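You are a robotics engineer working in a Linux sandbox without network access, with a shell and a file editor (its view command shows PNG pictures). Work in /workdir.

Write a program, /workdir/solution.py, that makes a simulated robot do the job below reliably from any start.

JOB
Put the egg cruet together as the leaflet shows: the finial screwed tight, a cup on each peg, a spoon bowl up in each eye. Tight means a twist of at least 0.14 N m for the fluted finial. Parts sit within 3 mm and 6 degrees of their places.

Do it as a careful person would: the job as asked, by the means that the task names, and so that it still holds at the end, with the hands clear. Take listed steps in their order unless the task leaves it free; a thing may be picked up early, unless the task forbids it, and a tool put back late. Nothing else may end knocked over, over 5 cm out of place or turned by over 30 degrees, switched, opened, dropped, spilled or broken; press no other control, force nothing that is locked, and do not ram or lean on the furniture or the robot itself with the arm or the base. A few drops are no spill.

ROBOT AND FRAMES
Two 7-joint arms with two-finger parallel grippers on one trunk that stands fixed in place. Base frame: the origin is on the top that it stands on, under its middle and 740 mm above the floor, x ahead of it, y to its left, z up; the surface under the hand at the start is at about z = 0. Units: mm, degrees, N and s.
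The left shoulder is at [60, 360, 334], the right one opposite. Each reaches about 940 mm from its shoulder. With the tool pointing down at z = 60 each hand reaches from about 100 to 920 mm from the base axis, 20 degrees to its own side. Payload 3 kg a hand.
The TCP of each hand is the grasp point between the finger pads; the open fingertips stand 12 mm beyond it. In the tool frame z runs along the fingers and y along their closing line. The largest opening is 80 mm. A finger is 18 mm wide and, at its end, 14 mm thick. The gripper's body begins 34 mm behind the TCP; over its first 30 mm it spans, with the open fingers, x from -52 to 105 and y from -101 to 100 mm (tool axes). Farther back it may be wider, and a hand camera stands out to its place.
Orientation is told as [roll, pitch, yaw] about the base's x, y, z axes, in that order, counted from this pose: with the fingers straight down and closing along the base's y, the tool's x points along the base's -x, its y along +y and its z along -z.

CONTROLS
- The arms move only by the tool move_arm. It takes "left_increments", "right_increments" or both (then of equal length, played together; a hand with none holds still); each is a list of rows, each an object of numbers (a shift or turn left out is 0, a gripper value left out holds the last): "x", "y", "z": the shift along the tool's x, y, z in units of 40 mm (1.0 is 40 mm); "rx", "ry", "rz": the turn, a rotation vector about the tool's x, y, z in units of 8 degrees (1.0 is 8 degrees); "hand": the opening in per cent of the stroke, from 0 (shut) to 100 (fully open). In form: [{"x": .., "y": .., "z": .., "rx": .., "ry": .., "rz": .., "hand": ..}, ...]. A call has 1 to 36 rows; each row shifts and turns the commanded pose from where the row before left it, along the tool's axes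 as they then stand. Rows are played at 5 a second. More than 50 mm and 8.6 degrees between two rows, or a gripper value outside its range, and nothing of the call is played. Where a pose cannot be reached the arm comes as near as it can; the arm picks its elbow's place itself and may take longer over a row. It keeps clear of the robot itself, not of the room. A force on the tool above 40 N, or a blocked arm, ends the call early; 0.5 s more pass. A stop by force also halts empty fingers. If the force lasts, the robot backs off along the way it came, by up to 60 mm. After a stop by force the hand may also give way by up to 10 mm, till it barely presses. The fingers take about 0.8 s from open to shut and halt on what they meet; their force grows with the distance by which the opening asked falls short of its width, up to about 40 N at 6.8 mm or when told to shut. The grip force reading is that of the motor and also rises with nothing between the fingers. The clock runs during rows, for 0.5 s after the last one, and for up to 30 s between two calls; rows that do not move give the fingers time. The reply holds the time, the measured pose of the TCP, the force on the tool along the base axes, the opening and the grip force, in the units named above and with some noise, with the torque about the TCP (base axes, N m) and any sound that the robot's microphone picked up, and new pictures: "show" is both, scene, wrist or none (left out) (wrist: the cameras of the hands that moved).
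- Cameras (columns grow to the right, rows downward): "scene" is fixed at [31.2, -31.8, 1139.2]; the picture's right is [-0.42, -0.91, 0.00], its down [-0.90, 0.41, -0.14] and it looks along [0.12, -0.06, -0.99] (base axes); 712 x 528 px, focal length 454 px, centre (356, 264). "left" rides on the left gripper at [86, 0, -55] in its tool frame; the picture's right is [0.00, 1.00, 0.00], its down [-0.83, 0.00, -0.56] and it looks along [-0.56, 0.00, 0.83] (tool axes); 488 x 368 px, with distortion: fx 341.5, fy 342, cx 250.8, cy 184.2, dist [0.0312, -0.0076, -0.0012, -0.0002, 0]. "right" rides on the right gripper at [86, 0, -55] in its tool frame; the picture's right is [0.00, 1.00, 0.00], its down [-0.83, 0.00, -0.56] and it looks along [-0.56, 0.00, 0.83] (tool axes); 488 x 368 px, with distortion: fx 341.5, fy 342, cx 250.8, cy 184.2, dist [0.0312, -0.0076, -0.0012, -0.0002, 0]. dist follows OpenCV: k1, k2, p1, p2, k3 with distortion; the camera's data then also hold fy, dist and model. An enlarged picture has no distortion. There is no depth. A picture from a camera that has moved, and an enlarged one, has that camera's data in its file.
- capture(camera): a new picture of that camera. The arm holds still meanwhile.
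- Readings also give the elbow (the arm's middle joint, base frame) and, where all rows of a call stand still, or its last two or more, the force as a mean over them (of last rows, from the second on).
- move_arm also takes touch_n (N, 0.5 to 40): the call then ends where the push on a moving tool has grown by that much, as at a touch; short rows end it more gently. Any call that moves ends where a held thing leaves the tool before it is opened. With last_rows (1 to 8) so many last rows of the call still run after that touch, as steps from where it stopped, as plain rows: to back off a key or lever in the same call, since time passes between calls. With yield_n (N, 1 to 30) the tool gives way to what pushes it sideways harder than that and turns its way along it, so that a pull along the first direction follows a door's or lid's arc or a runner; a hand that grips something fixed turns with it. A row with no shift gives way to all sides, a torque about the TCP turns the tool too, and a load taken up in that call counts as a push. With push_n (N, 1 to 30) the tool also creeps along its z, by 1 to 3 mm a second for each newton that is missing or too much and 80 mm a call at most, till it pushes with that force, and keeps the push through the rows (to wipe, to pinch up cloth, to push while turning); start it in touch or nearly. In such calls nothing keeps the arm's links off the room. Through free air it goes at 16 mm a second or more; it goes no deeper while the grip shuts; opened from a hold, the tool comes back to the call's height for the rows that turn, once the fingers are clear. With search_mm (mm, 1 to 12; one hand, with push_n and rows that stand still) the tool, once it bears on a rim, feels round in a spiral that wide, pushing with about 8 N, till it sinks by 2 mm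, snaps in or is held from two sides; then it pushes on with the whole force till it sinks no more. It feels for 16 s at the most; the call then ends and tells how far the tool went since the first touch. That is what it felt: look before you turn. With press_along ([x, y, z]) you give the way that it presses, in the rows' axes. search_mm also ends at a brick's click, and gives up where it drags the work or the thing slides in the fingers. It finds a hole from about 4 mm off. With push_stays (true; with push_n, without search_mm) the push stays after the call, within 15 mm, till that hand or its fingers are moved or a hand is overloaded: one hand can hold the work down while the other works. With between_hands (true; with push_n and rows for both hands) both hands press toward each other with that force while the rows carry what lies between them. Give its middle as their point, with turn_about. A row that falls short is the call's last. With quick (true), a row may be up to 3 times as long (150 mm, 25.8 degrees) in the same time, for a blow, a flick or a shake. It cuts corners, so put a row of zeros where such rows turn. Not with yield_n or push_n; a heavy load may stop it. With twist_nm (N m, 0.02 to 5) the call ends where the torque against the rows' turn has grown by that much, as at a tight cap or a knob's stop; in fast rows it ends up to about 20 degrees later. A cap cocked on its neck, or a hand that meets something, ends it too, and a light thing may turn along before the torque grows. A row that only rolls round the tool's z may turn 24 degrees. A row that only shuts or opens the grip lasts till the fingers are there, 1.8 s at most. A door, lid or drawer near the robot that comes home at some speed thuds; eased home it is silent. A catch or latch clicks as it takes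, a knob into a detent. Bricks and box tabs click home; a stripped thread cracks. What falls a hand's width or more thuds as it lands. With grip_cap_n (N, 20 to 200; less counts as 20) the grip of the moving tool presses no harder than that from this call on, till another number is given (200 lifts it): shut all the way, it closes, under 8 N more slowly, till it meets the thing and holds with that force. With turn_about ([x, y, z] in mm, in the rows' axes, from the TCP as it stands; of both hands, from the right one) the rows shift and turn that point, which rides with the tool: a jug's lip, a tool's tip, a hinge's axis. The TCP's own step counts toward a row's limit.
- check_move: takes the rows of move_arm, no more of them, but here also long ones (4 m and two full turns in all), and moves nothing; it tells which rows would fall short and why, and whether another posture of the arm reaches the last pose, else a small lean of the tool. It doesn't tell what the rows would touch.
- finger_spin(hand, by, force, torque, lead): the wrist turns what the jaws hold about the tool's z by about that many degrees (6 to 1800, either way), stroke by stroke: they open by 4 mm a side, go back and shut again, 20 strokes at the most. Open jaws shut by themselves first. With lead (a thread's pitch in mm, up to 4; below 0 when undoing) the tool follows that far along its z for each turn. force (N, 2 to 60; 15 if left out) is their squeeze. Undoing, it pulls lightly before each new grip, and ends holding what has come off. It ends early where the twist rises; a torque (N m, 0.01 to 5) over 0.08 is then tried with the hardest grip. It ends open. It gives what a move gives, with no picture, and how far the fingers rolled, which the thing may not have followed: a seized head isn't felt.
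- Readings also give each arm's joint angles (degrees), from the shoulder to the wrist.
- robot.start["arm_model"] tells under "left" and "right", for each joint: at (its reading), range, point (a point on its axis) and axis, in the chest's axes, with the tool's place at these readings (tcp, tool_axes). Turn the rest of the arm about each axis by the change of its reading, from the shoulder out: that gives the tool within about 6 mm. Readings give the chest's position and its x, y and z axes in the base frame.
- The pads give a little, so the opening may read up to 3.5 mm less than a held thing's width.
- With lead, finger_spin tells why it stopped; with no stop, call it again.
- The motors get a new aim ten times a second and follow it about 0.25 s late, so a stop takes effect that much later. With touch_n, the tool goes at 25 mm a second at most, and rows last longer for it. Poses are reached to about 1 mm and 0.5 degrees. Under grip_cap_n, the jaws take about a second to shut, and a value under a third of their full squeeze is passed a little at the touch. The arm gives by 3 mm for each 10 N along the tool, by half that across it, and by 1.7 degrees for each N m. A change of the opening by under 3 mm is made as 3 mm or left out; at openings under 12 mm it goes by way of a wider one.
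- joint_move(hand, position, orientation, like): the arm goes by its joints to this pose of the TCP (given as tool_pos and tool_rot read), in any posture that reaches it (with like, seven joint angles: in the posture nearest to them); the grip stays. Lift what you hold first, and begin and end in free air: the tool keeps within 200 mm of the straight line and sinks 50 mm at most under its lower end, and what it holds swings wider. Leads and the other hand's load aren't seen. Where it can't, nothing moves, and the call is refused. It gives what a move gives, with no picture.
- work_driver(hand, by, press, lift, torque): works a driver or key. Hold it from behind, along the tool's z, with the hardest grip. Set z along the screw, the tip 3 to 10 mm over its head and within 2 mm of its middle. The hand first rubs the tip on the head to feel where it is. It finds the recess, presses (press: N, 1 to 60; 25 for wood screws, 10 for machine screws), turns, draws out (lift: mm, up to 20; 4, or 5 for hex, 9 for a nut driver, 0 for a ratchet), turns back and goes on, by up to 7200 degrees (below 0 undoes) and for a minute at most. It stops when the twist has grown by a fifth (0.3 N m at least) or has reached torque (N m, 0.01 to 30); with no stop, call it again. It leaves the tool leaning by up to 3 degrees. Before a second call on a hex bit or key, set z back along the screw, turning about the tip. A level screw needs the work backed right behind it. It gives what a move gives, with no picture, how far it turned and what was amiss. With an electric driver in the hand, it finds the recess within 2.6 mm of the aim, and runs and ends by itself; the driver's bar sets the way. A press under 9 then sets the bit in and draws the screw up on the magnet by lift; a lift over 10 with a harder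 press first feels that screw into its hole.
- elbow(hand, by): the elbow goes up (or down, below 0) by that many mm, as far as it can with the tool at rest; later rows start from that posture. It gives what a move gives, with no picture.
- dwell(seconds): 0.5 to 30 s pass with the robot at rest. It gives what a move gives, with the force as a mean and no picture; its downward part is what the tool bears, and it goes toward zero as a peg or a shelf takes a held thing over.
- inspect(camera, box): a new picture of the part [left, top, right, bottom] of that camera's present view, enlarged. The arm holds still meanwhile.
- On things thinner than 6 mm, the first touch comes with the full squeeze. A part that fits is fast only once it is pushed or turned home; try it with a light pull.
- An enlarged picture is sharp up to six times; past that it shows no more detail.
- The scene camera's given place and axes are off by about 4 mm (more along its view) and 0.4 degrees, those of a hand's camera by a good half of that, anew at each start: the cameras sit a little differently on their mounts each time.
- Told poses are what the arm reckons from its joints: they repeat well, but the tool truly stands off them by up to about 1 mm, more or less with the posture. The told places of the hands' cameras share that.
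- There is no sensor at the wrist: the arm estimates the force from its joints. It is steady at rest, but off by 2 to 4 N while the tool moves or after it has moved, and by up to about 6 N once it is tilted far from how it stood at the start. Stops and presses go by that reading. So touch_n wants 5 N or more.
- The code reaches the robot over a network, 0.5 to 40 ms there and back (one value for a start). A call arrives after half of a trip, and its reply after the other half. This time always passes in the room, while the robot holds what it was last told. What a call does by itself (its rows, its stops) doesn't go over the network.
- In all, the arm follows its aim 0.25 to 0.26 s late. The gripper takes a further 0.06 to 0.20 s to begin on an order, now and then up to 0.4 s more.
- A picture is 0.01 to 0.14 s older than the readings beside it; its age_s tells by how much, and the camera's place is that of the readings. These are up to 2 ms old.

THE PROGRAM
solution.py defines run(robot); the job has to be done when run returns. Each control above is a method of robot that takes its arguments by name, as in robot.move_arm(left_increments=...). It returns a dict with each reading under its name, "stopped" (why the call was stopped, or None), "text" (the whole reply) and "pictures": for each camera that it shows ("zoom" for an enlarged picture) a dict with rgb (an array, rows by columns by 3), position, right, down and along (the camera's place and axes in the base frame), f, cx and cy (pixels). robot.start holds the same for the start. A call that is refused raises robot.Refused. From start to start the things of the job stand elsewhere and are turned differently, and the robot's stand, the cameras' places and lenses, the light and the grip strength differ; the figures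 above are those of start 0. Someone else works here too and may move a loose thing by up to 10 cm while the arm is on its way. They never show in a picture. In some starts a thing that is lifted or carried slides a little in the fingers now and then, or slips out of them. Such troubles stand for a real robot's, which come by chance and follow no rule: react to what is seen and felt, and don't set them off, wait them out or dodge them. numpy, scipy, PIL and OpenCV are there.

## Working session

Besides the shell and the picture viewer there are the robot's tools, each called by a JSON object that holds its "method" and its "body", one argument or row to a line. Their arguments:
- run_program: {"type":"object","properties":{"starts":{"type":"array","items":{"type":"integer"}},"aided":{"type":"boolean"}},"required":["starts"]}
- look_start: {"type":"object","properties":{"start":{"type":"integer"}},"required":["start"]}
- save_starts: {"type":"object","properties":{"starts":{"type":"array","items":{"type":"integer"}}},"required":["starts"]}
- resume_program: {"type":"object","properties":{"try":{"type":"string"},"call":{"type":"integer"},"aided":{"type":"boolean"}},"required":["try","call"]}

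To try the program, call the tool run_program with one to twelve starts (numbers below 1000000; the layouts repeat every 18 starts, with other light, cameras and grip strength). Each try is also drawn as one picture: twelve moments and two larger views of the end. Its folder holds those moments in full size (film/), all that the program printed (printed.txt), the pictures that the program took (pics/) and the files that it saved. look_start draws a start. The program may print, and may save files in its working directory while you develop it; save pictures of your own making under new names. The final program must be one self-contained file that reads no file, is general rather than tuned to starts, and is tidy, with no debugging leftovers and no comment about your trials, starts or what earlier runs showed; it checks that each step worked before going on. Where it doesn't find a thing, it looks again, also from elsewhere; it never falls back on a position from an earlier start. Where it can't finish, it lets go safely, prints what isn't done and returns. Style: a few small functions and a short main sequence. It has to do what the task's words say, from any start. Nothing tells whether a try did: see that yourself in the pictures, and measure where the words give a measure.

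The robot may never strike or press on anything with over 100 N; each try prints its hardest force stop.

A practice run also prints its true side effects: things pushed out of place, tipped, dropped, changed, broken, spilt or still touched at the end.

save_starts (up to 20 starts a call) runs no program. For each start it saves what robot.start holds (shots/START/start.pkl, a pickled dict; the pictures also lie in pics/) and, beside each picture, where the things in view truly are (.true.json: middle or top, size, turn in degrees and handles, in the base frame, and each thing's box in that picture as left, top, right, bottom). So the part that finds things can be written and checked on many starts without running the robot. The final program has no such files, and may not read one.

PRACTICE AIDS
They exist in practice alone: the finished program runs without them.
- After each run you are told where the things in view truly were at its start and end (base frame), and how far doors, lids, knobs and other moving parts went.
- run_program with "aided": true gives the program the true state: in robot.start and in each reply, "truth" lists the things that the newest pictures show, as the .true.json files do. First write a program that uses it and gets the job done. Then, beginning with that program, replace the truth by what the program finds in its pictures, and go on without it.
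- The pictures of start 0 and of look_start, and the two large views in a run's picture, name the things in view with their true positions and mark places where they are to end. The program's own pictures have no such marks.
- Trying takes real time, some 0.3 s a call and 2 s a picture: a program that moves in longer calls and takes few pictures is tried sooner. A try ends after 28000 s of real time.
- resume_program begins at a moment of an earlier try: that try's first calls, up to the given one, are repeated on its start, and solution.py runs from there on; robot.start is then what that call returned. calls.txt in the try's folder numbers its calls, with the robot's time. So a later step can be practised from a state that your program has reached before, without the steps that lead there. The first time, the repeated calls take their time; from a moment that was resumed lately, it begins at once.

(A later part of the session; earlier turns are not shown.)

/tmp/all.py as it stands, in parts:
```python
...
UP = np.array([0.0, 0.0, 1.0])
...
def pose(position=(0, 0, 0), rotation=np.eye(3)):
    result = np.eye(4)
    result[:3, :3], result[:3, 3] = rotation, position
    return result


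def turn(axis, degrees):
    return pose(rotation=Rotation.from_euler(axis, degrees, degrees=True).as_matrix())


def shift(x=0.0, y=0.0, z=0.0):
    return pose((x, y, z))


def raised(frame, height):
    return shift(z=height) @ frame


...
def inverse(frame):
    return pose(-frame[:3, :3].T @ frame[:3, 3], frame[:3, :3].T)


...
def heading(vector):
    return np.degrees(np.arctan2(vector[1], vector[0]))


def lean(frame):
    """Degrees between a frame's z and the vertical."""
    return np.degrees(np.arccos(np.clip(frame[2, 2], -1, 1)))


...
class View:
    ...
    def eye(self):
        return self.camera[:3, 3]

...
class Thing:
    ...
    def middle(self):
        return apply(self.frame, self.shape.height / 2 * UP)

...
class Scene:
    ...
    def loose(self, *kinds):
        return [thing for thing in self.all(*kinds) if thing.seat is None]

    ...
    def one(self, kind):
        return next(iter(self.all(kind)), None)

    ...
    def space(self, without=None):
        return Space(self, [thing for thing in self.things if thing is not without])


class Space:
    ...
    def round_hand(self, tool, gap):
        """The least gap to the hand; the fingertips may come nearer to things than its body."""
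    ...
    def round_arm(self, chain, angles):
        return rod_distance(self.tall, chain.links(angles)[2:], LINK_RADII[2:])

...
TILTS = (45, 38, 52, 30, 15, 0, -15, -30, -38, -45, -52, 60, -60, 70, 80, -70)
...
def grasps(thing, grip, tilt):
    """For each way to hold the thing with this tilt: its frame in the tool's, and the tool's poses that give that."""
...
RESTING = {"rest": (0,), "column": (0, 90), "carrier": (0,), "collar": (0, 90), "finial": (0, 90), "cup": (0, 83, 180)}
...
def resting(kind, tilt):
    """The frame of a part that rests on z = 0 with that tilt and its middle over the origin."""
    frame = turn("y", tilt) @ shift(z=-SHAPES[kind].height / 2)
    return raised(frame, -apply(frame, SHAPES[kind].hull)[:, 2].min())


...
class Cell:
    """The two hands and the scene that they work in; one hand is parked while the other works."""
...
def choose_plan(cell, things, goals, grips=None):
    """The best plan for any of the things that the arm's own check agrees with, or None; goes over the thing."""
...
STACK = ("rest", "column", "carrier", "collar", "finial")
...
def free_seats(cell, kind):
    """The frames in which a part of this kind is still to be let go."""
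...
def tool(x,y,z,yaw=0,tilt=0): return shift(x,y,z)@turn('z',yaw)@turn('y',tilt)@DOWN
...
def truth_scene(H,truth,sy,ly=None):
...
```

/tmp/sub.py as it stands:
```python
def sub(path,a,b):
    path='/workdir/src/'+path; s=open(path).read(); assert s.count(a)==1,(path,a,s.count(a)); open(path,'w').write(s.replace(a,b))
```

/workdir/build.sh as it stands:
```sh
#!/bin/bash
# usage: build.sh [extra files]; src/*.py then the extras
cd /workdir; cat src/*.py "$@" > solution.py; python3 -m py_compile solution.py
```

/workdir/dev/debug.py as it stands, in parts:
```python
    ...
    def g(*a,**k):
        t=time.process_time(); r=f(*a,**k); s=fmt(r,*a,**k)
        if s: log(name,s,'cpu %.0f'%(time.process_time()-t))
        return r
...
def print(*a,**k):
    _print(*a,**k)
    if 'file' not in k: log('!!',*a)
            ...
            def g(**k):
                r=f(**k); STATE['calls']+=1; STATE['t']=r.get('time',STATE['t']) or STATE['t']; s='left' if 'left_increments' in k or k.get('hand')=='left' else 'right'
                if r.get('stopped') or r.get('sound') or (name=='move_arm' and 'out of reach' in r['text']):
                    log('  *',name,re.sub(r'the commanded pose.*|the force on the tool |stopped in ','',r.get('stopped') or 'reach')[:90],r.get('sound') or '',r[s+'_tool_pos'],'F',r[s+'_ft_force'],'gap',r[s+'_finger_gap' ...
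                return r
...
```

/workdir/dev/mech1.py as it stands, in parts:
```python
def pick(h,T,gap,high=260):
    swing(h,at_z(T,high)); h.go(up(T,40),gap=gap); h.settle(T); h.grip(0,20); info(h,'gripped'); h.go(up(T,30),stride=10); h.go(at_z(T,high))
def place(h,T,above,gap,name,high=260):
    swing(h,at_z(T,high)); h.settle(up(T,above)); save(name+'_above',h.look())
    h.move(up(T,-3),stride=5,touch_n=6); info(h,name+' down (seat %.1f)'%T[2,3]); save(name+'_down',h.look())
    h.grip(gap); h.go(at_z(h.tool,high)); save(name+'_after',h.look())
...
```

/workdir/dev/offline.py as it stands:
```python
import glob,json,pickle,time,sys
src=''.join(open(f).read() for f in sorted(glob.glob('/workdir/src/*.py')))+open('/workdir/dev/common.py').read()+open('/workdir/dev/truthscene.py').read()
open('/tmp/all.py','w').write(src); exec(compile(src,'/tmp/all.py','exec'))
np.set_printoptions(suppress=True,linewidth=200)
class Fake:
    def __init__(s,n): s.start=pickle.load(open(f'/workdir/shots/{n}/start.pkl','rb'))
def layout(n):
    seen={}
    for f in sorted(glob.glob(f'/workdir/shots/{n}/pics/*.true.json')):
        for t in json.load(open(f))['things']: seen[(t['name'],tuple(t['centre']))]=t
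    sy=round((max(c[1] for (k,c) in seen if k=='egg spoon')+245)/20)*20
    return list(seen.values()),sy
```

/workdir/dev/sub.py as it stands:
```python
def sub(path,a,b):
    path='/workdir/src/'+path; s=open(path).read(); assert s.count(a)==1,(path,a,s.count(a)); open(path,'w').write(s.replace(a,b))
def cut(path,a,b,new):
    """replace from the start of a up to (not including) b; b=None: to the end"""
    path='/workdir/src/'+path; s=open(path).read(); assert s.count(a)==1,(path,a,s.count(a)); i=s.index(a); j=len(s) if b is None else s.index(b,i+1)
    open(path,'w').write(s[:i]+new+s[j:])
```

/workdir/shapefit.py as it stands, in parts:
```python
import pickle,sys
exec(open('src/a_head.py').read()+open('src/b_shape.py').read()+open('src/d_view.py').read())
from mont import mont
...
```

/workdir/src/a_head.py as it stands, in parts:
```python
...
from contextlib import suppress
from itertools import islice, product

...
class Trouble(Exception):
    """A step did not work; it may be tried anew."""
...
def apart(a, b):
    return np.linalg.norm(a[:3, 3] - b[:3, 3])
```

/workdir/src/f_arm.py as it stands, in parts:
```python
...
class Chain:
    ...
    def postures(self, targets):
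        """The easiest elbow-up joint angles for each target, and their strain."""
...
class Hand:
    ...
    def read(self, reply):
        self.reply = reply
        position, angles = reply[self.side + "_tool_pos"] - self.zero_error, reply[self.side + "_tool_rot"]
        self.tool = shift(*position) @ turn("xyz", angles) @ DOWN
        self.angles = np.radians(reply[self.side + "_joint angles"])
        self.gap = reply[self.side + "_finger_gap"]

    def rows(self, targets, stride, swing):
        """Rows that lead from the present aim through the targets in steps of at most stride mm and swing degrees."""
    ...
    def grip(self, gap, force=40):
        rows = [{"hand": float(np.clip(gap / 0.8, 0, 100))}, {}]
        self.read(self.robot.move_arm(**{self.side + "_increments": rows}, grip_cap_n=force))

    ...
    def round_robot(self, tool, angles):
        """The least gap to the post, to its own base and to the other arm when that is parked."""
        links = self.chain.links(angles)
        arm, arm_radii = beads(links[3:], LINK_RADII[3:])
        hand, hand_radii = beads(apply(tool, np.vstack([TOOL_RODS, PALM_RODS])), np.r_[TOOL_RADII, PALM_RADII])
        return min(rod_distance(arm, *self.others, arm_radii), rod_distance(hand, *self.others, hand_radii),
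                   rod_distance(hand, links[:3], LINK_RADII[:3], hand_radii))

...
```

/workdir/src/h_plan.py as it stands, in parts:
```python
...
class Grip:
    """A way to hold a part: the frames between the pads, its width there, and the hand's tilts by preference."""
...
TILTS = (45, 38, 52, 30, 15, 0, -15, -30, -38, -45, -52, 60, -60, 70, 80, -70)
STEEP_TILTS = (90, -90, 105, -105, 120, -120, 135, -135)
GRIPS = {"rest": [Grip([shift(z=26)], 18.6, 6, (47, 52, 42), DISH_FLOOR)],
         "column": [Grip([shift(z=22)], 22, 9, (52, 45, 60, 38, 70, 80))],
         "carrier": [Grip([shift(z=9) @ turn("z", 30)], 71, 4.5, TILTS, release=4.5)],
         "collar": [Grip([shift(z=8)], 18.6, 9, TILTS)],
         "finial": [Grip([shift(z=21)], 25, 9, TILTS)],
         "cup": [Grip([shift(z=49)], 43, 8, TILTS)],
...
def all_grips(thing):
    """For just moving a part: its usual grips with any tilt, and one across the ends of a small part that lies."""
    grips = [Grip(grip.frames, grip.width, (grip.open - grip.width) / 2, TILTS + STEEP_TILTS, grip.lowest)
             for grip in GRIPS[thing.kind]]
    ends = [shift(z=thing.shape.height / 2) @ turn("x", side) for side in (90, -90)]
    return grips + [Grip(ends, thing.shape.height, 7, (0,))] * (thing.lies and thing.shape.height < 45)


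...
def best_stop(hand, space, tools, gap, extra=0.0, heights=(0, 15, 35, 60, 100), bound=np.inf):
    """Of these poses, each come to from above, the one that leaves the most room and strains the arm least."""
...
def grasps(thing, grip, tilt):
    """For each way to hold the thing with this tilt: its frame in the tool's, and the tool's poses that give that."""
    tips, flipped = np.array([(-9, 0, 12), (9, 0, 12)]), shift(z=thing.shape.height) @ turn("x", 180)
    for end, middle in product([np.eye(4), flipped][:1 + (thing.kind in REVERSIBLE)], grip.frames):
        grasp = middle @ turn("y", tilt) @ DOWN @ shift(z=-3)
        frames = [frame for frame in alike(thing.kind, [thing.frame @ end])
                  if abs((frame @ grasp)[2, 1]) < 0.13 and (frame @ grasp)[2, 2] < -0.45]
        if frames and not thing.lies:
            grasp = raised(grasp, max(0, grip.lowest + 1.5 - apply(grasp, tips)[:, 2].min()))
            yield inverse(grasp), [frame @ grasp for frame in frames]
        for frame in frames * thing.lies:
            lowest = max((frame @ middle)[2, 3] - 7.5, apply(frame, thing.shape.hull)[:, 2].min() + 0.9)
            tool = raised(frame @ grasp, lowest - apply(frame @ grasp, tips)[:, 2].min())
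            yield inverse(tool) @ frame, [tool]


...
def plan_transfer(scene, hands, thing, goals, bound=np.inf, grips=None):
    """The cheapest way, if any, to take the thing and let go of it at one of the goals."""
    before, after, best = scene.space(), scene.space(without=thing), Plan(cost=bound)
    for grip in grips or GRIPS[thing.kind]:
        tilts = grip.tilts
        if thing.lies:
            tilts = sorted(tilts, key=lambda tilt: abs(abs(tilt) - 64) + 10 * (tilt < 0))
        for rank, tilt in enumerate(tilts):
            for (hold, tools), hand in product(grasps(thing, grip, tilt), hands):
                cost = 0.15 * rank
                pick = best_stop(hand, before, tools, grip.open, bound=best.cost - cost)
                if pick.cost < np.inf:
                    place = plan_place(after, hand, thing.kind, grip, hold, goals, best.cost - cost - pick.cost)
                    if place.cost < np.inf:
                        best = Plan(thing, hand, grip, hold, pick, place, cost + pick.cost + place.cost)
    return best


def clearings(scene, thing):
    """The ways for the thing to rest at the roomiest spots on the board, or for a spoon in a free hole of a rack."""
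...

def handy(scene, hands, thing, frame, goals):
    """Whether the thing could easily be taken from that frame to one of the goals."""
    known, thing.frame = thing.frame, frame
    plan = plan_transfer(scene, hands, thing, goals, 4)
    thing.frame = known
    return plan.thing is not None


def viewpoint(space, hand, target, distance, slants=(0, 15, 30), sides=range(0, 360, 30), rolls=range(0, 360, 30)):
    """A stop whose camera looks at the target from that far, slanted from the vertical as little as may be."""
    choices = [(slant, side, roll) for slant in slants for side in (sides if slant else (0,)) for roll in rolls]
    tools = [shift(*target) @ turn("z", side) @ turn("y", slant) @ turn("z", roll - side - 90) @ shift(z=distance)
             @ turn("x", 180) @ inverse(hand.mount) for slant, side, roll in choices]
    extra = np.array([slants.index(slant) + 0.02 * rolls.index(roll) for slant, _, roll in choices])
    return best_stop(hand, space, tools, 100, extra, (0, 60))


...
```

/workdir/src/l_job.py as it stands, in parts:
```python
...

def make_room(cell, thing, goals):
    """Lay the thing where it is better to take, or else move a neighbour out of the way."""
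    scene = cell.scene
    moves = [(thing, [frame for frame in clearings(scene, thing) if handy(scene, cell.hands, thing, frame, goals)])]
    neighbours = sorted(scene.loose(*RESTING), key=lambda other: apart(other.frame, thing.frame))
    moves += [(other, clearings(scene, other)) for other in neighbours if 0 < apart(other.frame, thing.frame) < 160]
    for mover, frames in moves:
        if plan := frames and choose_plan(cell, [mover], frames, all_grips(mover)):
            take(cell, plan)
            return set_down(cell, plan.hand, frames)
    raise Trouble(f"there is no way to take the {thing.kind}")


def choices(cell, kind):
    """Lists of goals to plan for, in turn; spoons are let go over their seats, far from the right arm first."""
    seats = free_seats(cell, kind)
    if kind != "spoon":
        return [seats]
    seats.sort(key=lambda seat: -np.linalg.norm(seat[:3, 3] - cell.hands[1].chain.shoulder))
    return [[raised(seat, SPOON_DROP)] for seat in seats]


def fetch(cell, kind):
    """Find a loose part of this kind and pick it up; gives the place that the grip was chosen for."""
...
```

```bash
cd /workdir && python3 - <<'E'
exec(open('/workdir/dev/sub.py').read())
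sub('h_plan.py','''    return grips + [Grip(ends, thing.shape.height, 7, (0,))] * (thing.lies and thing.shape.height < 45)
''','''    if thing.lies and thing.shape.height < 45:
        grips.append(Grip(ends, thing.shape.height, 7, (0,)))
    return grips
''')
E
cat > /tmp/t25.py <<'E'
exec(open('/workdir/dev/data.py').read())
def desc(T): return '(%d %d %d) yaw %d tilt %d'%(*T[:3,3],heading(np.cross(T[:3,1],UP)),np.degrees(np.arcsin(T[2,0])))
cell=Cell(Fake(3)); truth,sy=layout(3); sc=cell.scene=truth_scene(None,truth,sy); print(sy)
sc.things=[t for t in sc.things if t.kind not in STACK]
for k in STACK[:4]:
    t=Thing(k,np.eye(4)); sc.things.append(t); t.frame=t.seat=free_seats(cell,k)[0]
goals=free_seats(cell,'finial'); f=Thing('finial',np.eye(4)); sc.things.append(f); G=None
for xy in ((494,sy-33),(501,sy+88)):
  for h in range(0,360,15):
    f.frame=shift(*xy,9)@turn('z',h)@resting('finial',90); t0=time.time()
    p=plan_transfer(sc,cell.hands,f,goals); tag='direct'
    if not p.thing:
        G=G or [g for g in clearings(sc,f) if handy(sc,cell.hands,f,g,goals)]
        p=plan_transfer(sc,cell.hands,f,G,grips=all_grips(f)); tag='move'
    print(xy,h,tag,p.thing and '%.1f w%d %s %s'%(p.cost,p.grip.width,p.hand.side,desc(p.pick.tool)),'%.0fs'%(time.time()-t0),flush=True)
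E
(timeout 560 python3 /tmp/t24.py 2 3 4 5 6 7 8 10 11 12 13 14 15 16 17 > /tmp/a.txt 2>&1 &) ; timeout 560 python3 /tmp/t25.py > /tmp/b.txt 2>&1; sleep 5; cut -c1-220 /tmp/a.txt; cat /tmp/b.txt
```

```text
2 res:l4.1 col:l11.0 car:l1.0 col:r1.9 finial@[494. -34.  22.]:MOVE 1.0 w40 (492 -33 29) yaw 151 tilt 30 cup:r0.3 cup:l0.1 cup:l0.2 cup:l0.2 cup:r0.5 cup:unseen spo:r2.8 spo:r2.9 spo:r1.3 spo:r2.1 spo:r1.8 spo:r1.5
3 res:l3.3 col:l1.1 car:r1.7 col:r10.6 finial:unseen cup:l0.2 cup:l0.2 cup:l0.2 cup:r0.1 cup:r0.4 cup:l2.7 spo:r2.8 spo:r2.9 spo:r1.3 spo:r2.1 spo:r1.8 spo:r1.5
-120
(494, -153) 0 move 2.6 w25 right (495 -153 25) yaw 0 tilt 0 6s
(494, -153) 15 move 2.6 w25 right (494 -152 25) yaw 15 tilt 0 1s
(494, -153) 30 move 3.7 w25 right (494 -152 27) yaw -150 tilt 15 2s
(494, -153) 45 move None 1s
(494, -153) 60 move 2.1 w40 right (494 -153 25) yaw -30 tilt 0 2s
(494, -153) 75 move None 1s
(494, -153) 90 move 0.1 w40 right (494 -153 25) yaw 0 tilt 0 2s
(494, -153) 105 move 0.1 w40 right (494 -153 25) yaw 14 tilt 0 2s
(494, -153) 120 move 3.4 w40 right (494 -153 25) yaw 29 tilt 0 2s
(494, -153) 135 move None 1s
(494, -153) 150 direct 2.4 w25 right (492 -151 28) yaw 150 tilt 19 1s
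(494, -153) 165 direct 2.9 w25 right (492 -152 28) yaw 165 tilt 19 1s
(494, -153) 180 direct 3.6 w25 left (491 -153 28) yaw 180 tilt 19 1s
(494, -153) 195 direct 1.3 w25 left (492 -153 27) yaw 15 tilt -9 0s
(494, -153) 210 direct 2.1 w25 left (492 -153 27) yaw 30 tilt -10 0s
(494, -153) 225 move None 1s
(494, -153) 240 move 2.1 w40 right (494 -153 25) yaw -30 tilt 0 2s
(494, -153) 255 move None 1s
(494, -153) 270 move 0.1 w40 right (494 -153 25) yaw 0 tilt 0 2s
(494, -153) 285 move 0.1 w40 right (494 -153 25) yaw 14 tilt 0 2s
(494, -153) 300 move 3.4 w40 right (494 -153 25) yaw 30 tilt 0 2s
(494, -153) 315 move None 1s
(494, -153) 330 move 2.9 w25 right (494 -153 27) yaw 149 tilt 15 1s
(494, -153) 345 move 4.1 w25 right (494 -153 27) yaw 165 tilt 15 1s
(501, -32) 0 move 2.9 w25 right (502 -32 25) yaw 0 tilt 0 1s
(501, -32) 15 move 2.9 w25 right (501 -31 25) yaw 15 tilt 0 1s
(501, -32) 30 move 4.3 w25 left (501 -31 27) yaw -150 tilt 15 1s
(501, -32) 45 move 8.0 w40 left (499 -30 28) yaw -45 tilt -30 1s
(501, -32) 60 move 0.5 w40 right (499 -31 28) yaw 149 tilt 30 2s
(501, -32) 75 move 0.3 w40 right (501 -31 25) yaw -14 tilt 0 2s
(501, -32) 90 move 0.3 w40 right (501 -32 25) yaw 0 tilt 0 1s
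(501, -32) 105 move 0.3 w40 right (501 -31 25) yaw 14 tilt 0 1s
(501, -32) 120 move 2.8 w40 left (499 -32 28) yaw -150 tilt 30 1s
(501, -32) 135 direct 5.7 w25 right (498 -29 28) yaw 135 tilt 51 0s
(501, -32) 150 direct 1.0 w25 right (498 -30 28) yaw 150 tilt 29 0s
(501, -32) 165 direct 0.6 w25 right (499 -31 27) yaw -15 tilt -9 0s
(501, -32) 180 direct 0.6 w25 left (498 -31 28) yaw 0 tilt -19 0s
(501, -32) 195 direct 0.7 w25 left (499 -32 28) yaw 15 tilt -19 0s
(501, -32) 210 direct 0.8 w25 left (498 -33 28) yaw -149 tilt 30 0s
(501, -32) 225 direct 7.0 w25 left (498 -34 28) yaw -135 tilt 37 0s
(501, -32) 240 move 0.5 w40 right (499 -31 28) yaw 149 tilt 30 2s
(501, -32) 255 move 0.3 w40 right (501 -32 25) yaw -14 tilt 0 2s
(501, -32) 270 move 0.3 w40 right (501 -32 25) yaw 0 tilt 0 2s
(501, -32) 285 move 0.3 w40 right (501 -32 25) yaw 14 tilt 0 2s
(501, -32) 300 move 2.6 w40 left (499 -32 28) yaw -149 tilt 30 1s
(501, -32) 315 move None 1s
(501, -32) 330 move 3.2 w25 right (500 -31 28) yaw 149 tilt 29 1s
(501, -32) 345 move 2.9 w25 right (501 -32 25) yaw -15 tilt 0 1s
```

```bash
cd /workdir && python3 - <<'E'
exec(open('/workdir/dev/sub.py').read())
sub('h_plan.py','''            yield inverse(tool) @ frame, [tool]
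''','''            yield inverse(tool) @ frame, [pose(tool[:3, 3], (turn("z", skew) @ tool)[:3, :3]) for skew in SKEWS]
''')
sub('h_plan.py','''STEEP_TILTS = (90, -90, 105, -105, 120, -120, 135, -135)
''','''STEEP_TILTS = (90, -90, 105, -105, 120, -120, 135, -135)
SKEWS = np.array([0, 10, -10, 20, -20])
''')
sub('h_plan.py','''best_stop(hand, before, tools, grip.open, bound=best.cost - cost)''','''best_stop(hand, before, tools, grip.open, skew_costs, bound=best.cost - cost)''')
sub('h_plan.py','''    for grip in grips or GRIPS[thing.kind]:
''','''    skew_costs = np.abs(SKEWS) / 3 if thing.lies else 0.0
    for grip in grips or GRIPS[thing.kind]:
''')
sub('h_plan.py','''    """For each way to hold the thing with this tilt: its frame in the tool's, and the tool's poses that give that."""
''','''    """For each way to hold the thing with this tilt: its frame in the tool's, and the tool's poses that give that.

    A thing that lies may be come to askew; the closing fingers turn it straight.
    """
''')
E
timeout 560 python3 /tmp/t25.py 2>&1 | awk '{print $3,$4,$5,$6,$NF}' | tr '\n' ';'; echo; cut -c1-220 /tmp/a.txt
```

```text
    -120;0 move 2.6 w25 8s;15 move 2.6 w25 2s;30 move 3.7 w25 3s;45 move 8.3 w40 3s;60 move 2.1 w40 3s;75 move 4.2 w40 3s;90 move 0.1 w40 3s;105 move 0.1 w40 3s;120 direct 11.5 w25 1s;135 direct 6.5 w25 1s;150 direct 2.4 w25 1s;165 direct 2.9 w25 1s;180 direct 3.6 w25 1s;195 direct 1.3 w25 0s;210 direct 2.1 w25 1s;225 direct 7.8 w25 1s;240 direct 11.2 w25 1s;255 move 4.2 w40 3s;270 move 0.1 w40 3s;285 move 0.1 w40 3s;300 move 3.4 w40 3s;315 move 7.9 w40 3s;330 move 2.9 w25 2s;345 move 4.1 w25 2s;0 move 2.9 w25 2s;15 move 2.9 w25 2s;30 move 4.3 w25 2s;45 move 4.6 w40 3s;60 move 0.5 w40 2s;75 move 0.3 w40 3s;90 move 0.3 w40 3s;105 move 0.3 w40 2s;120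 direct 10.0 w25 1s;135 direct 4.8 w25 1s;150 direct 1.0 w25 0s;165 direct 0.6 w25 0s;180 direct 0.6 w25 0s;195 direct 0.7 w25 0s;210 direct 0.8 w25 0s;225 direct 4.4 w25 1s;240 direct 10.2 w25 1s;255 move 0.3 w40 3s;270 move 0.3 w40 3s;285 move 0.3 w40 3s;300 move 2.6 w40 2s;315 move 6.3 w40 3s;330 move 3.2 w25 2s;345 move 2.9 w25 2s;
2 res:l4.1 col:l11.0 car:l1.0 col:r1.9 finial@[494. -34.  22.]:MOVE 1.0 w40 (492 -33 29) yaw 151 tilt 30 cup:r0.3 cup:l0.1 cup:l0.2 cup:l0.2 cup:r0.5 cup:unseen spo:r2.8 spo:r2.9 spo:r1.3 spo:r2.1 spo:r1.8 spo:r1.5
3 res:l3.3 col:l1.1 car:r1.7 col:r10.6 finial:unseen cup:l0.2 cup:l0.2 cup:l0.2 cup:r0.1 cup:r0.4 cup:l2.7 spo:r2.8 spo:r2.9 spo:r1.3 spo:r2.1 spo:r1.8 spo:r1.5
4 res:l4.3 col:r3.7 car:l1.8 col:l0.6 finial:unseen cup:l0.3 cup:l0.2 cup:l0.2 cup:l0.2 cup:r0.4 cup:l9.5 spo:r2.8 spo:r2.8 spo:r1.3 spo:r2.1 spo:r1.8 spo:r1.5
5 res:l3.3 col:r2.2 car:r0.6 collar:unseen finial@[ 497. -115.   22.]:MOVE 0.5 w40 (495 -115 29) yaw -142 tilt 30 cup:r0.3 cup:l0.2 cup:l0.1 cup:l0.2 cup:r0.5 cup:l0.5 spo:l0.5 spo:l0.9 spo:r0.9 spo:r1.7 spo:l0.5 spo:r1.
6 res:l3.3 col:r0.8 car:r0.7 col:l1.2 finial:unseen cup:r0.1 cup:r0.2 cup:l0.1 cup:r0.3 cup:r0.3 cup:l6.6 spo:r2.8 spo:r2.9 spo:r1.3 spo:r2.1 spo:r1.8 spo:r1.5
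7 res:l3.3 col:l1.1 car:r0.8 collar@[119.  -1.   7.]:MOVE None finial:unseen cup:r0.7 cup:r0.2 cup:l0.2 cup:l0.2 cup:r0.3 cup:l2.1 spo:r2.8 spo:r2.9 spo:r1.3 spo:r2.1 spo:r1.8 spo:r1.5
```

```bash
cd /workdir && cat > /tmp/t26.py <<'E'
exec(open('/workdir/dev/data.py').read())
def desc(T): return '(%d %d %d) yaw %d tilt %d'%(*T[:3,3],heading(np.cross(T[:3,1],UP)),np.degrees(np.arcsin(T[2,0])))
n=int(sys.argv[1])
cell=Cell(Fake(n)); truth,sy=layout(n); sc=cell.scene=truth_scene(None,truth,sy)
for k in STACK[:3]:
    t=sc.one(k); t.frame=t.seat=free_seats(cell,k)[0]
print(sy,[(t.kind,t.middle[:2].round().tolist(),round(lean(t.frame))) for t in sc.loose(*RESTING)])
c=sc.one('collar'); sp=sc.space(); g=GRIPS['collar'][0]; rows=[]
for tilt in TILTS:
    for (hold,tools),hand in product(list(grasps(c,g,tilt))[:1],cell.hands):
        tools=np.array(tools); A,C=hand.chain.postures(tools)
        for T,a,cc in zip(tools,A,C):
            if cc<20:
                rh=min(sp.round_hand(raised(T,h),g.open) for h in (0,15,35,60,100))
                rows.append((hand.side,desc(T),round(cc,1),round(rh,1),round(sp.round_arm(hand.chain,a)),round(hand.round_robot(T,a))))
rows.sort(key=lambda r:-min(r[3]*3,r[4],r[5]))
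for r in rows[:14]: print(r)
E
python3 /tmp/t26.py 7; python3 /tmp/t26.py 0; cut -c1-200 /tmp/a.txt | tail -n +7; cat runs/027_start36/printed.txt | cut -c1-200 | head -40
```

```text
-120 [('collar', [119.0, -1.0], 0), ('cup', [137.0, 74.0], 0), ('cup', [214.0, 13.0], 0), ('cup', [549.0, 173.0], 82), ('cup', [319.0, 241.0], 0), ('cup', [398.0, 155.0], 0), ('cup', [488.0, 316.0], 84)]
('left', '(120 -1 16) yaw 149 tilt -30', np.float64(0.1), np.float64(1.0), 5, 18)
('right', '(120 -1 16) yaw 149 tilt -30', np.float64(1.0), np.float64(1.0), 4, 27)
('left', '(120 0 16) yaw 44 tilt 29', np.float64(1.2), np.float64(-1.8), -1, 0)
('right', '(120 0 16) yaw 44 tilt 29', np.float64(0.0), np.float64(-1.8), -1, 0)
('left', '(120 0 16) yaw -136 tilt -30', np.float64(1.2), np.float64(-1.8), -1, 18)
('right', '(120 0 16) yaw -136 tilt -30', np.float64(0.0), np.float64(-1.8), -1, 6)
('left', '(120 -1 16) yaw -30 tilt 29', np.float64(0.1), np.float64(1.0), 4, -8)
('right', '(120 -1 16) yaw -30 tilt 29', np.float64(1.0), np.float64(1.0), 4, -8)
('left', '(118 -3 15) yaw -91 tilt 52', np.float64(0.0), np.float64(3.3), 60, -15)
('left', '(120 -1 16) yaw -15 tilt 38', np.float64(0.2), np.float64(-5.8), -14, -1)
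('right', '(120 -1 16) yaw -15 tilt 38', np.float64(0.6), np.float64(-5.8), -14, -1)
('left', '(119 -1 13) yaw 134 tilt 0', np.float64(2.3), np.float64(0.5), 26, -18)
('left', '(119 0 13) yaw -166 tilt 0', np.float64(2.3), np.float64(-5.4), 26, -18)
('left', '(119 0 13) yaw -151 tilt 0', np.float64(2.3), np.float64(1.8), 26, -18)
-120 [('collar', [97.0, 234.0], 0), ('cup', [273.0, 243.0], 0), ('cup', [130.0, 158.0], 0), ('cup', [438.0, 218.0], 0), ('cup', [546.0, 272.0], 81), ('cup', [481.0, 121.0], 0), ('cup', [364.0, 200.0], 0)]
('right', '(97 233 15) yaw 138 tilt -15', np.float64(0.1), np.float64(4.8), 14, -5)
('right', '(97 233 15) yaw 153 tilt -15', np.float64(0.1), np.float64(10.8), 17, -5)
('right', '(98 233 16) yaw 153 tilt -30', np.float64(0.3), np.float64(-2.8), 4, 6)
('right', '(98 232 16) yaw 138 tilt -38', np.float64(0.7), np.float64(-4.9), -11, -14)
('right', '(98 232 16) yaw -41 tilt 38', np.float64(0.7), np.float64(-2.5), -11, -15)
('right', '(98 233 16) yaw -27 tilt 29', np.float64(0.4), np.float64(-2.8), 4, -15)
('right', '(96 233 15) yaw -117 tilt 14', np.float64(0.4), np.float64(-0.0), 21, -16)
('right', '(97 232 16) yaw 123 tilt -30', np.float64(0.6), np.float64(-6.1), -5, -2)
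('right', '(98 232 16) yaw 123 tilt -38', np.float64(0.9), np.float64(-6.1), -13, 1)
('right', '(97 233 15) yaw -12 tilt 14', np.float64(0.1), np.float64(-4.5), 21, -19)
('left', '(97 233 15) yaw 168 tilt -15', np.float64(5.7), np.float64(-4.5), 21, -19)
('right', '(97 233 15) yaw 168 tilt -15', np.float64(0.1), np.float64(-4.5), 21, -19)
('right', '(96 233 15) yaw -102 tilt 14', np.float64(0.8), np.float64(11.3), 17, -20)
('right', '(98 232 16) yaw 138 tilt -30', np.float64(0.5), np.float64(5.7), -1, -20)
```

```bash
cd /workdir && python3 - <<'E'
exec(open('/workdir/dev/sub.py').read())
cut('h_plan.py','def handy(','def viewpoint','''def cost_if(scene, hands, thing, goals, moved, frame, bound=np.inf):
    """What it would cost to take the thing to one of the goals if it, or another thing, stood in that frame."""
    known, moved.frame = moved.frame, frame
    cost = plan_transfer(scene, hands, thing, goals, bound).cost
    moved.frame = known
    return cost


''')
cut('l_job.py','def make_room','def choices','''def make_room(cell, thing, goals):
    """Lay the thing where it is better to take, or else move the neighbour that is most in the way."""
    scene, cost = cell.scene, partial(cost_if, cell.scene, cell.hands, thing, goals)
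    moves = [(thing, [frame for frame in clearings(scene, thing) if cost(thing, frame, 4) < 4])]
    neighbours = [other for other in scene.loose(*RESTING) if 0 < apart(other.frame, thing.frame) < 170]
    neighbours.sort(key=lambda other: (cost(other, shift(z=-500)), apart(other.frame, thing.frame)))
    for mover, frames in moves + [(other, clearings(scene, other)) for other in neighbours]:
        if plan := frames and choose_plan(cell, [mover], frames, all_grips(mover)):
            take(cell, plan)
            return set_down(cell, plan.hand, frames)
    raise Trouble(f"there is no way to take the {thing.kind}")


''')
sub('a_head.py','from itertools','from functools import partial\nfrom itertools')
E
cat > /tmp/t27.py <<'E'
exec(open('/workdir/dev/data.py').read())
def desc(T): return '(%d %d %d) yaw %d tilt %d'%(*T[:3,3],heading(np.cross(T[:3,1],UP)),np.degrees(np.arcsin(T[2,0])))
Cell.approach=lambda *a:True
def take(cell,plan): cell.plan=plan; print('  take',plan.thing.kind,plan.thing.middle.round(),plan.hand.side,'%.1f'%plan.cost,desc(plan.pick.tool),'->',desc(plan.place.tool))
def set_down(cell,hand,frames): cell.plan.thing.frame=cell.plan.place.tool@cell.plan.hold
Cell.search=Cell.survey=Cell.look_over=lambda *a:None
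for n,extra in ((7,None),(0,None),(1,(89,146)),(3,None)):
    cell=Cell(Fake(n)); truth,sy=layout(n); sc=cell.scene=truth_scene(None,truth,sy); t0=time.time()
    for k in STACK[:3]:
        t=sc.one(k); t.frame=t.seat=free_seats(cell,k)[0]
    if extra: sc.things.append(Thing('collar',shift(*extra,0)))
    print(n,[(t.kind,t.middle[:2].round().tolist()) for t in sc.loose(*RESTING) if t.middle[0]<260])
    try: fetch(cell,'collar')
    except Trouble as e: print(e)
    print('  %.0fs'%(time.time()-t0))
E
timeout 560 python3 /tmp/t27.py;  cut -c1-200 /tmp/a.txt | tail -n +7
```

```text
7 [('collar', [119.0, -1.0]), ('cup', [137.0, 74.0]), ('cup', [214.0, 13.0])]
  take cup [214.  13.  36.] left 0.1 (215 11 60) yaw -45 tilt 45 -> (276 98 60) yaw -59 tilt 45
  take collar [119.  -1.   7.] left 5.2 (120 -2 16) yaw -61 tilt 45 -> (356 -121 127) yaw -59 tilt 45
  40s
0 [('collar', [97.0, 234.0]), ('cup', [130.0, 158.0])]
  take cup [130. 158.  27.] left 1.4 (132 157 50) yaw -23 tilt 51 -> (256 97 59) yaw -59 tilt 52
  take collar [ 97. 234.   7.] left 7.2 (98 232 15) yaw -57 tilt 52 -> (356 -122 127) yaw -59 tilt 52
  41s
1 [('cup', [107.0, 75.0]), ('collar', [89.0, 146.0])]
  take collar [ 89. 146.   7.] left 8.6 (89 146 15) yaw 45 tilt 14 -> (355 -120 126) yaw -59 tilt 14
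  2s
3 [('collar', [186.0, 244.0]), ('cup', [174.0, 2.0]), ('cup', [130.0, 94.0])]
  take collar [186. 244.   9.] right 10.6 (188 244 16) yaw 5 tilt 38 -> (362 -120 121) yaw 180 tilt -52
  2s
8 res:l3.3 col:l2.3 car:l1.0 col:r2.0 finial:unseen cup:r0.4 cup:l0.1 cup:l0.1 cup:r0.8 cup:r0.5 cup@[536. 261.  19.]:MOVE 3.0 w43 (552 247 28) yaw -39 tilt -21 spo:l0.5 spo:l0.9 spo:r0.9 spo:r1.7 spo
10 res:l3.3 col:r1.1 car:r0.6 col:l0.6 finial:unseen cup:r1.1 cup:l0.5 cup:l0.5 cup:l0.2 cup:r0.5 cup@[171. 209.  19.]:MOVE 6.4 w43 (165 227 28) yaw -75 tilt 52 spo:r2.8 spo:r2.9 spo:r1.3 spo:r2.1 spo
11 res:l3.3 col:l1.0 car:l1.0 col:l2.3 fin:r0.0 cup:l0.0 cup:l0.1 cup:l0.2 cup:r0.3 cup:r0.4 cup:l1.4 spo:l0.5 spo:l0.9 spo:r0.9 spo:r1.7 spo:l0.5 spo:r1.9
```

```bash
cd /workdir && pkill -f t24.py; ./build.sh dev/debug.py && python3 -m pyflakes solution.py 2>/dev/null | head
```

```text
(no output)
```

{"method": "run_program", "body": {
  "starts": [41,43,54,57]
}}

```text
start 41: the program ran to its end; ended at 1203 s after 539 calls; force stops 0; side effects: none; picture: runs/031_start41/film.png
truly, at the start (base frame, mm): spoon rest middle [450.0, 140.0, 24.0], turned -90.0 degrees; cream column middle [488.0, 55.0, 29.0], turned -43.0 degrees; spoon carrier middle [429.0, -236.0, 17.0], turned 88.0 degrees; black collar middle [155.0, 238.0, 7.0], turned -164.0 degrees; plated egg cup middle [284.0, 187.0, 36.0], turned 31.0 degrees; egg spoon middle [254.0, -265.0, 65.0], turned -90.0 degrees; plated egg cup middle [269.0, 360.0, 36.0], turned -165.0 degrees; egg spoon middle [254.0, -315.0, 65.0], turned -90.0 degrees; plated egg cup middle [549.0, 223.0, 18.0], turned -94.0 degrees; egg spoon middle [254.0, -365.0, 65.0], turned -90.0 degrees; plated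 egg cup middle [334.0, 292.0, 36.0], turned -176.0 degrees; egg spoon middle [314.0, -266.0, 65.0], turned -90.0 degrees; plated egg cup middle [400.0, 280.0, 36.0], turned 34.0 degrees; egg spoon middle [314.0, -315.0, 65.0], turned -90.0 degrees; plated egg cup middle [402.0, 355.0, 36.0], turned -178.0 degrees; egg spoon middle [314.0, -365.0, 65.0], turned -90.0 degrees
truly, at the end (base frame, mm): spoon rest middle [355.0, -19.0, 40.0], turned -60.0 degrees; cream column middle [356.0, -20.0, 75.0], turned -104.0 degrees; spoon carrier middle [356.0, -20.0, 103.0], turned 30.0 degrees; black collar middle [355.0, -20.0, 118.0], turned -134.0 degrees; plated egg cup middle [356.0, 56.0, 52.0], turned 60.0 degrees; egg spoon middle [254.0, -265.0, 65.0], turned -90.0 degrees; plated egg cup middle [290.0, 19.0, 52.0], turned -30.0 degrees; egg spoon middle [254.0, -315.0, 65.0], turned -90.0 degrees; plated egg cup middle [549.0, 223.0, 18.0], turned -94.0 degrees; egg spoon middle [254.0, -365.0, 65.0], turned -90.0 degrees; plated egg cup middle [420.0, 18.0, 52.0], turned -160.0 degrees; egg spoon middle [314.0, -266.0, 65.0], turned -90.0 degrees; plated egg cup middle [355.0, -95.0, 52.0], turned -11.0 degrees; egg spoon middle [314.0, -315.0, 65.0], turned -90.0 degrees; plated egg cup middle [420.0, -58.0, 52.0], turned 122.0 degrees; egg spoon middle [314.0, -365.0, 65.0], turned -90.0 degrees
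Trying anew: the finial is not where it was seen
Trying anew: there is no way to take the cup
Trying anew: there is no way to take the cup
Trying anew: there is no way to take the cup
Trying anew: there is no way to take the cup
Trying anew: there is no way to take the cup
Trying anew: there is no way to take the cup
Trying anew: there is no way to take the cup
Giving up: there is no way to take the cup. Not done: cup, spoon, spoon, spoon, spoon, spoon, spoon.

start 43: the program ran to its end; ended at 1168 s after 648 calls; force stops 5, the hardest at 57 N; side effects: none; picture: runs/031_start43/film.png
truly, at the start (base frame, mm): spoon rest middle [450.0, 40.0, 24.0], turned -90.0 degrees; cream column middle [349.0, 55.0, 29.0], turned 83.0 degrees; spoon carrier middle [476.0, -336.0, 17.0], turned -87.0 degrees; egg spoon middle [254.0, -365.0, 65.0], turned -90.0 degrees; plated egg cup middle [214.0, 13.0, 36.0], turned 179.0 degrees; egg spoon middle [254.0, -415.0, 65.0], turned -90.0 degrees; plated egg cup middle [549.0, 173.0, 18.0], turned -88.0 degrees; egg spoon middle [254.0, -465.0, 65.0], turned -90.0 degrees; plated egg cup middle [319.0, 241.0, 36.0], turned -70.0 degrees; egg spoon middle [314.0, -366.0, 65.0], turned -90.0 degrees; plated egg cup middle [398.0, 155.0, 36.0], turned -13.0 degrees; egg spoon middle [314.0, -415.0, 65.0], turned -90.0 degrees; plated egg cup middle [488.0, 316.0, 19.0], turned -39.0 degrees; egg spoon middle [314.0, -465.0, 65.0], turned -90.0 degrees; fluted finial middle [325.0, -315.0, 22.0], turned 85.0 degrees; cruet leaflet middle [630.0, -120.0, 133.0], turned -90.0 degrees
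truly, at the end (base frame, mm): spoon rest middle [354.0, -120.0, 40.0], turned -70.0 degrees; cream column middle [355.0, -120.0, 75.0], turned 68.0 degrees; spoon carrier middle [356.0, -120.0, 103.0], turned 30.0 degrees; black collar middle [355.0, -120.0, 118.0], turned 43.0 degrees; plated egg cup middle [290.0, -82.0, 52.0], turned 45.0 degrees; egg spoon middle [254.0, -365.0, 65.0], turned -90.0 degrees; plated egg cup middle [355.0, -196.0, 52.0], turned 149.0 degrees; egg spoon middle [254.0, -415.0, 65.0], turned -90.0 degrees; plated egg cup middle [549.0, 173.0, 18.0], turned -88.0 degrees; egg spoon middle [254.0, -465.0, 65.0], turned -90.0 degrees; plated egg cup middle [420.0, -158.0, 52.0], turned -55.0 degrees; egg spoon middle [315.0, -367.0, 65.0], turned -44.0 degrees; plated egg cup middle [421.0, -83.0, 52.0], turned -13.0 degrees; egg spoon middle [314.0, -415.0, 65.0], turned -90.0 degrees; plated egg cup middle [355.0, -45.0, 52.0], turned 78.0 degrees; egg spoon middle [314.0, -465.0, 65.0], turned -90.0 degrees
Trying anew: the right hand did not get through: stopped in row 6 (right hand): the force on the tool passed its limit at 44 N (the readings are from after the stop); the commanded pose is now the measured one
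Trying anew: the right hand did not get through: stopped in row 5 (right hand): the force on the tool passed its limit at 43 N (the readings are from after the stop); the commanded pose is now the measured one
Trying anew: the right hand did not get through: stopped in row 6 (right hand): the force on the tool passed its limit at 52 N (the readings are from after the stop); the commanded pose is now the measured one
Trying anew: the right hand did not get through: stopped in row 6 (right hand): the force on the tool passed its limit at 57 N (the readings are from after the stop); the commanded pose is now the measured one
Trying anew: the left hand did not get through: stopped in row 1 (left hand): the arm was blocked (hand on something outside); the commanded pose is now the measured one
Trying anew: the left hand did not get through: stopped in row 1 (left hand): the arm was blocked (hand on something outside); the commanded pose is now the measured one
Trying anew: the left hand did not get through: stopped in row 1 (left hand): the arm was blocked (hand on something outside); the commanded pose is now the measured one
Trying anew: the left hand did not get through: stopped in row 1 (left hand): the arm was blocked (hand on something outside); the commanded pose is now the measured one
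Trying anew: the left hand did not get through: stopped in row 1 (left hand): the arm was blocked (hand on something outside); the commanded pose is now the measured one
Trying anew: the left hand did not get through: stopped in row 1 (left hand): the arm was blocked (hand on something outside); the commanded pose is now the measured one
Trying anew: the left hand did not get through: stopped in row 1 (left hand): the arm was blocked (hand on something outside); the commanded pose is now the measured one
Giving up: the left hand did not get through: stopped in row 8 (left hand): the arm was blocked (hand on something outside); the commanded pose is now the measured one. Not done: cup, spoon, spoon, spoon, spoon, spoon, spoon.

start 54: the program ran to its end; ended at 1489 s after 790 calls; force stops 0; side effects: none; picture: runs/031_start54/film.png
truly, at the start (base frame, mm): spoon rest middle [450.0, 40.0, 24.0], turned -90.0 degrees; cream column middle [356.0, 79.0, 29.0], turned 113.0 degrees; spoon carrier middle [442.0, -339.0, 17.0], turned -66.0 degrees; black collar middle [97.0, 234.0, 7.0], turned -72.0 degrees; plated egg cup middle [273.0, 243.0, 36.0], turned 65.0 degrees; egg spoon middle [254.0, -365.0, 65.0], turned -90.0 degrees; plated egg cup middle [129.0, 158.0, 27.0], turned 52.0 degrees; egg spoon middle [254.0, -415.0, 65.0], turned -90.0 degrees; plated egg cup middle [438.0, 218.0, 36.0], turned -117.0 degrees; egg spoon middle [254.0, -465.0, 65.0], turned -90.0 degrees; plated egg cup middle [546.0, 273.0, 19.0], turned 4.0 degrees; egg spoon middle [314.0, -366.0, 65.0], turned -90.0 degrees; plated egg cup middle [481.0, 121.0, 36.0], turned 83.0 degrees; egg spoon middle [314.0, -415.0, 65.0], turned -90.0 degrees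; plated egg cup middle [364.0, 200.0, 36.0], turned 132.0 degrees; egg spoon middle [314.0, -465.0, 65.0], turned -90.0 degrees
truly, at the end (base frame, mm): spoon rest middle [355.0, -120.0, 40.0], turned -60.0 degrees; cream column middle [356.0, -120.0, 75.0], turned 171.0 degrees; spoon carrier middle [356.0, -120.0, 103.0], turned 32.0 degrees; plated egg cup middle [289.0, -159.0, 52.0], turned -85.0 degrees; egg spoon middle [326.0, -120.0, 101.0], turned -90.0 degrees; plated egg cup middle [290.0, -82.0, 52.0], turned -155.0 degrees; egg spoon middle [342.0, -147.0, 101.0], turned -30.0 degrees; plated egg cup middle [420.0, -158.0, 52.0], turned -99.0 degrees; egg spoon middle [372.0, -145.0, 101.0], turned 30.0 degrees; plated egg cup middle [355.0, -45.0, 52.0], turned -150.0 degrees; egg spoon middle [385.0, -118.0, 101.0], turned 90.0 degrees; plated egg cup middle [420.0, -81.0, 52.0], turned 38.0 degrees; egg spoon middle [370.0, -94.0, 101.0], turned 150.0 degrees; plated egg cup middle [356.0, -196.0, 52.0], turned 105.0 degrees; egg spoon middle [340.0, -95.0, 101.0], turned -158.0 degrees; fluted finial middle [355.0, -120.0, 146.0], turned 56.0 degrees

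start 57: the program ran to its end; ended at 1247 s after 711 calls; force stops 0; side effects: none; picture: runs/031_start57/film.png
truly, at the start (base frame, mm): spoon rest middle [450.0, 40.0, 24.0], turned -90.0 degrees; cream column middle [328.0, 49.0, 29.0], turned 47.0 degrees; spoon carrier middle [450.0, -280.0, 17.0], turned -90.0 degrees; black collar middle [186.0, 244.0, 9.0], turned -85.0 degrees; plated egg cup middle [174.0, 2.0, 27.0], turned 109.0 degrees; egg spoon middle [254.0, -365.0, 65.0], turned -90.0 degrees; egg spoon middle [254.0, -415.0, 65.0], turned -90.0 degrees; plated egg cup middle [350.0, 135.0, 36.0], turned -90.0 degrees; egg spoon middle [254.0, -465.0, 65.0], turned -90.0 degrees; plated egg cup middle [492.0, 197.0, 36.0], turned -163.0 degrees; egg spoon middle [314.0, -366.0, 65.0], turned -90.0 degrees; plated egg cup middle [501.0, 275.0, 36.0], turned -23.0 degrees; egg spoon middle [314.0, -415.0, 65.0], turned -90.0 degrees; plated egg cup middle [417.0, 250.0, 36.0], turned 144.0 degrees; egg spoon middle [314.0, -465.0, 65.0], turned -90.0 degrees; fluted finial middle [494.0, -155.0, 22.0], turned -69.0 degrees
truly, at the end (base frame, mm): spoon rest middle [355.0, -120.0, 40.0], turned -60.0 degrees; cream column middle [355.0, -120.0, 75.0], turned 17.0 degrees; spoon carrier middle [355.0, -119.0, 103.0], turned -88.0 degrees; plated egg cup middle [290.0, -81.0, 52.0], turned -162.0 degrees; egg spoon middle [371.0, -145.0, 101.0], turned 30.0 degrees; plated egg cup middle [290.0, -159.0, 52.0], turned 45.0 degrees; egg spoon middle [325.0, -120.0, 101.0], turned -90.0 degrees; plated egg cup middle [356.0, -43.0, 52.0], turned -90.0 degrees; egg spoon middle [341.0, -145.0, 101.0], turned -30.0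 degrees; plated egg cup middle [421.0, -158.0, 52.0], turned -178.0 degrees; egg spoon middle [369.0, -93.0, 101.0], turned 151.0 degrees; plated egg cup middle [420.0, -83.0, 52.0], turned -53.0 degrees; egg spoon middle [384.0, -119.0, 101.0], turned 90.0 degrees; plated egg cup middle [355.0, -196.0, 52.0], turned 99.0 degrees; egg spoon middle [339.0, -94.0, 101.0], turned -149.0 degrees; fluted finial middle [355.0, -120.0, 146.0], turned 83.0 degrees
```

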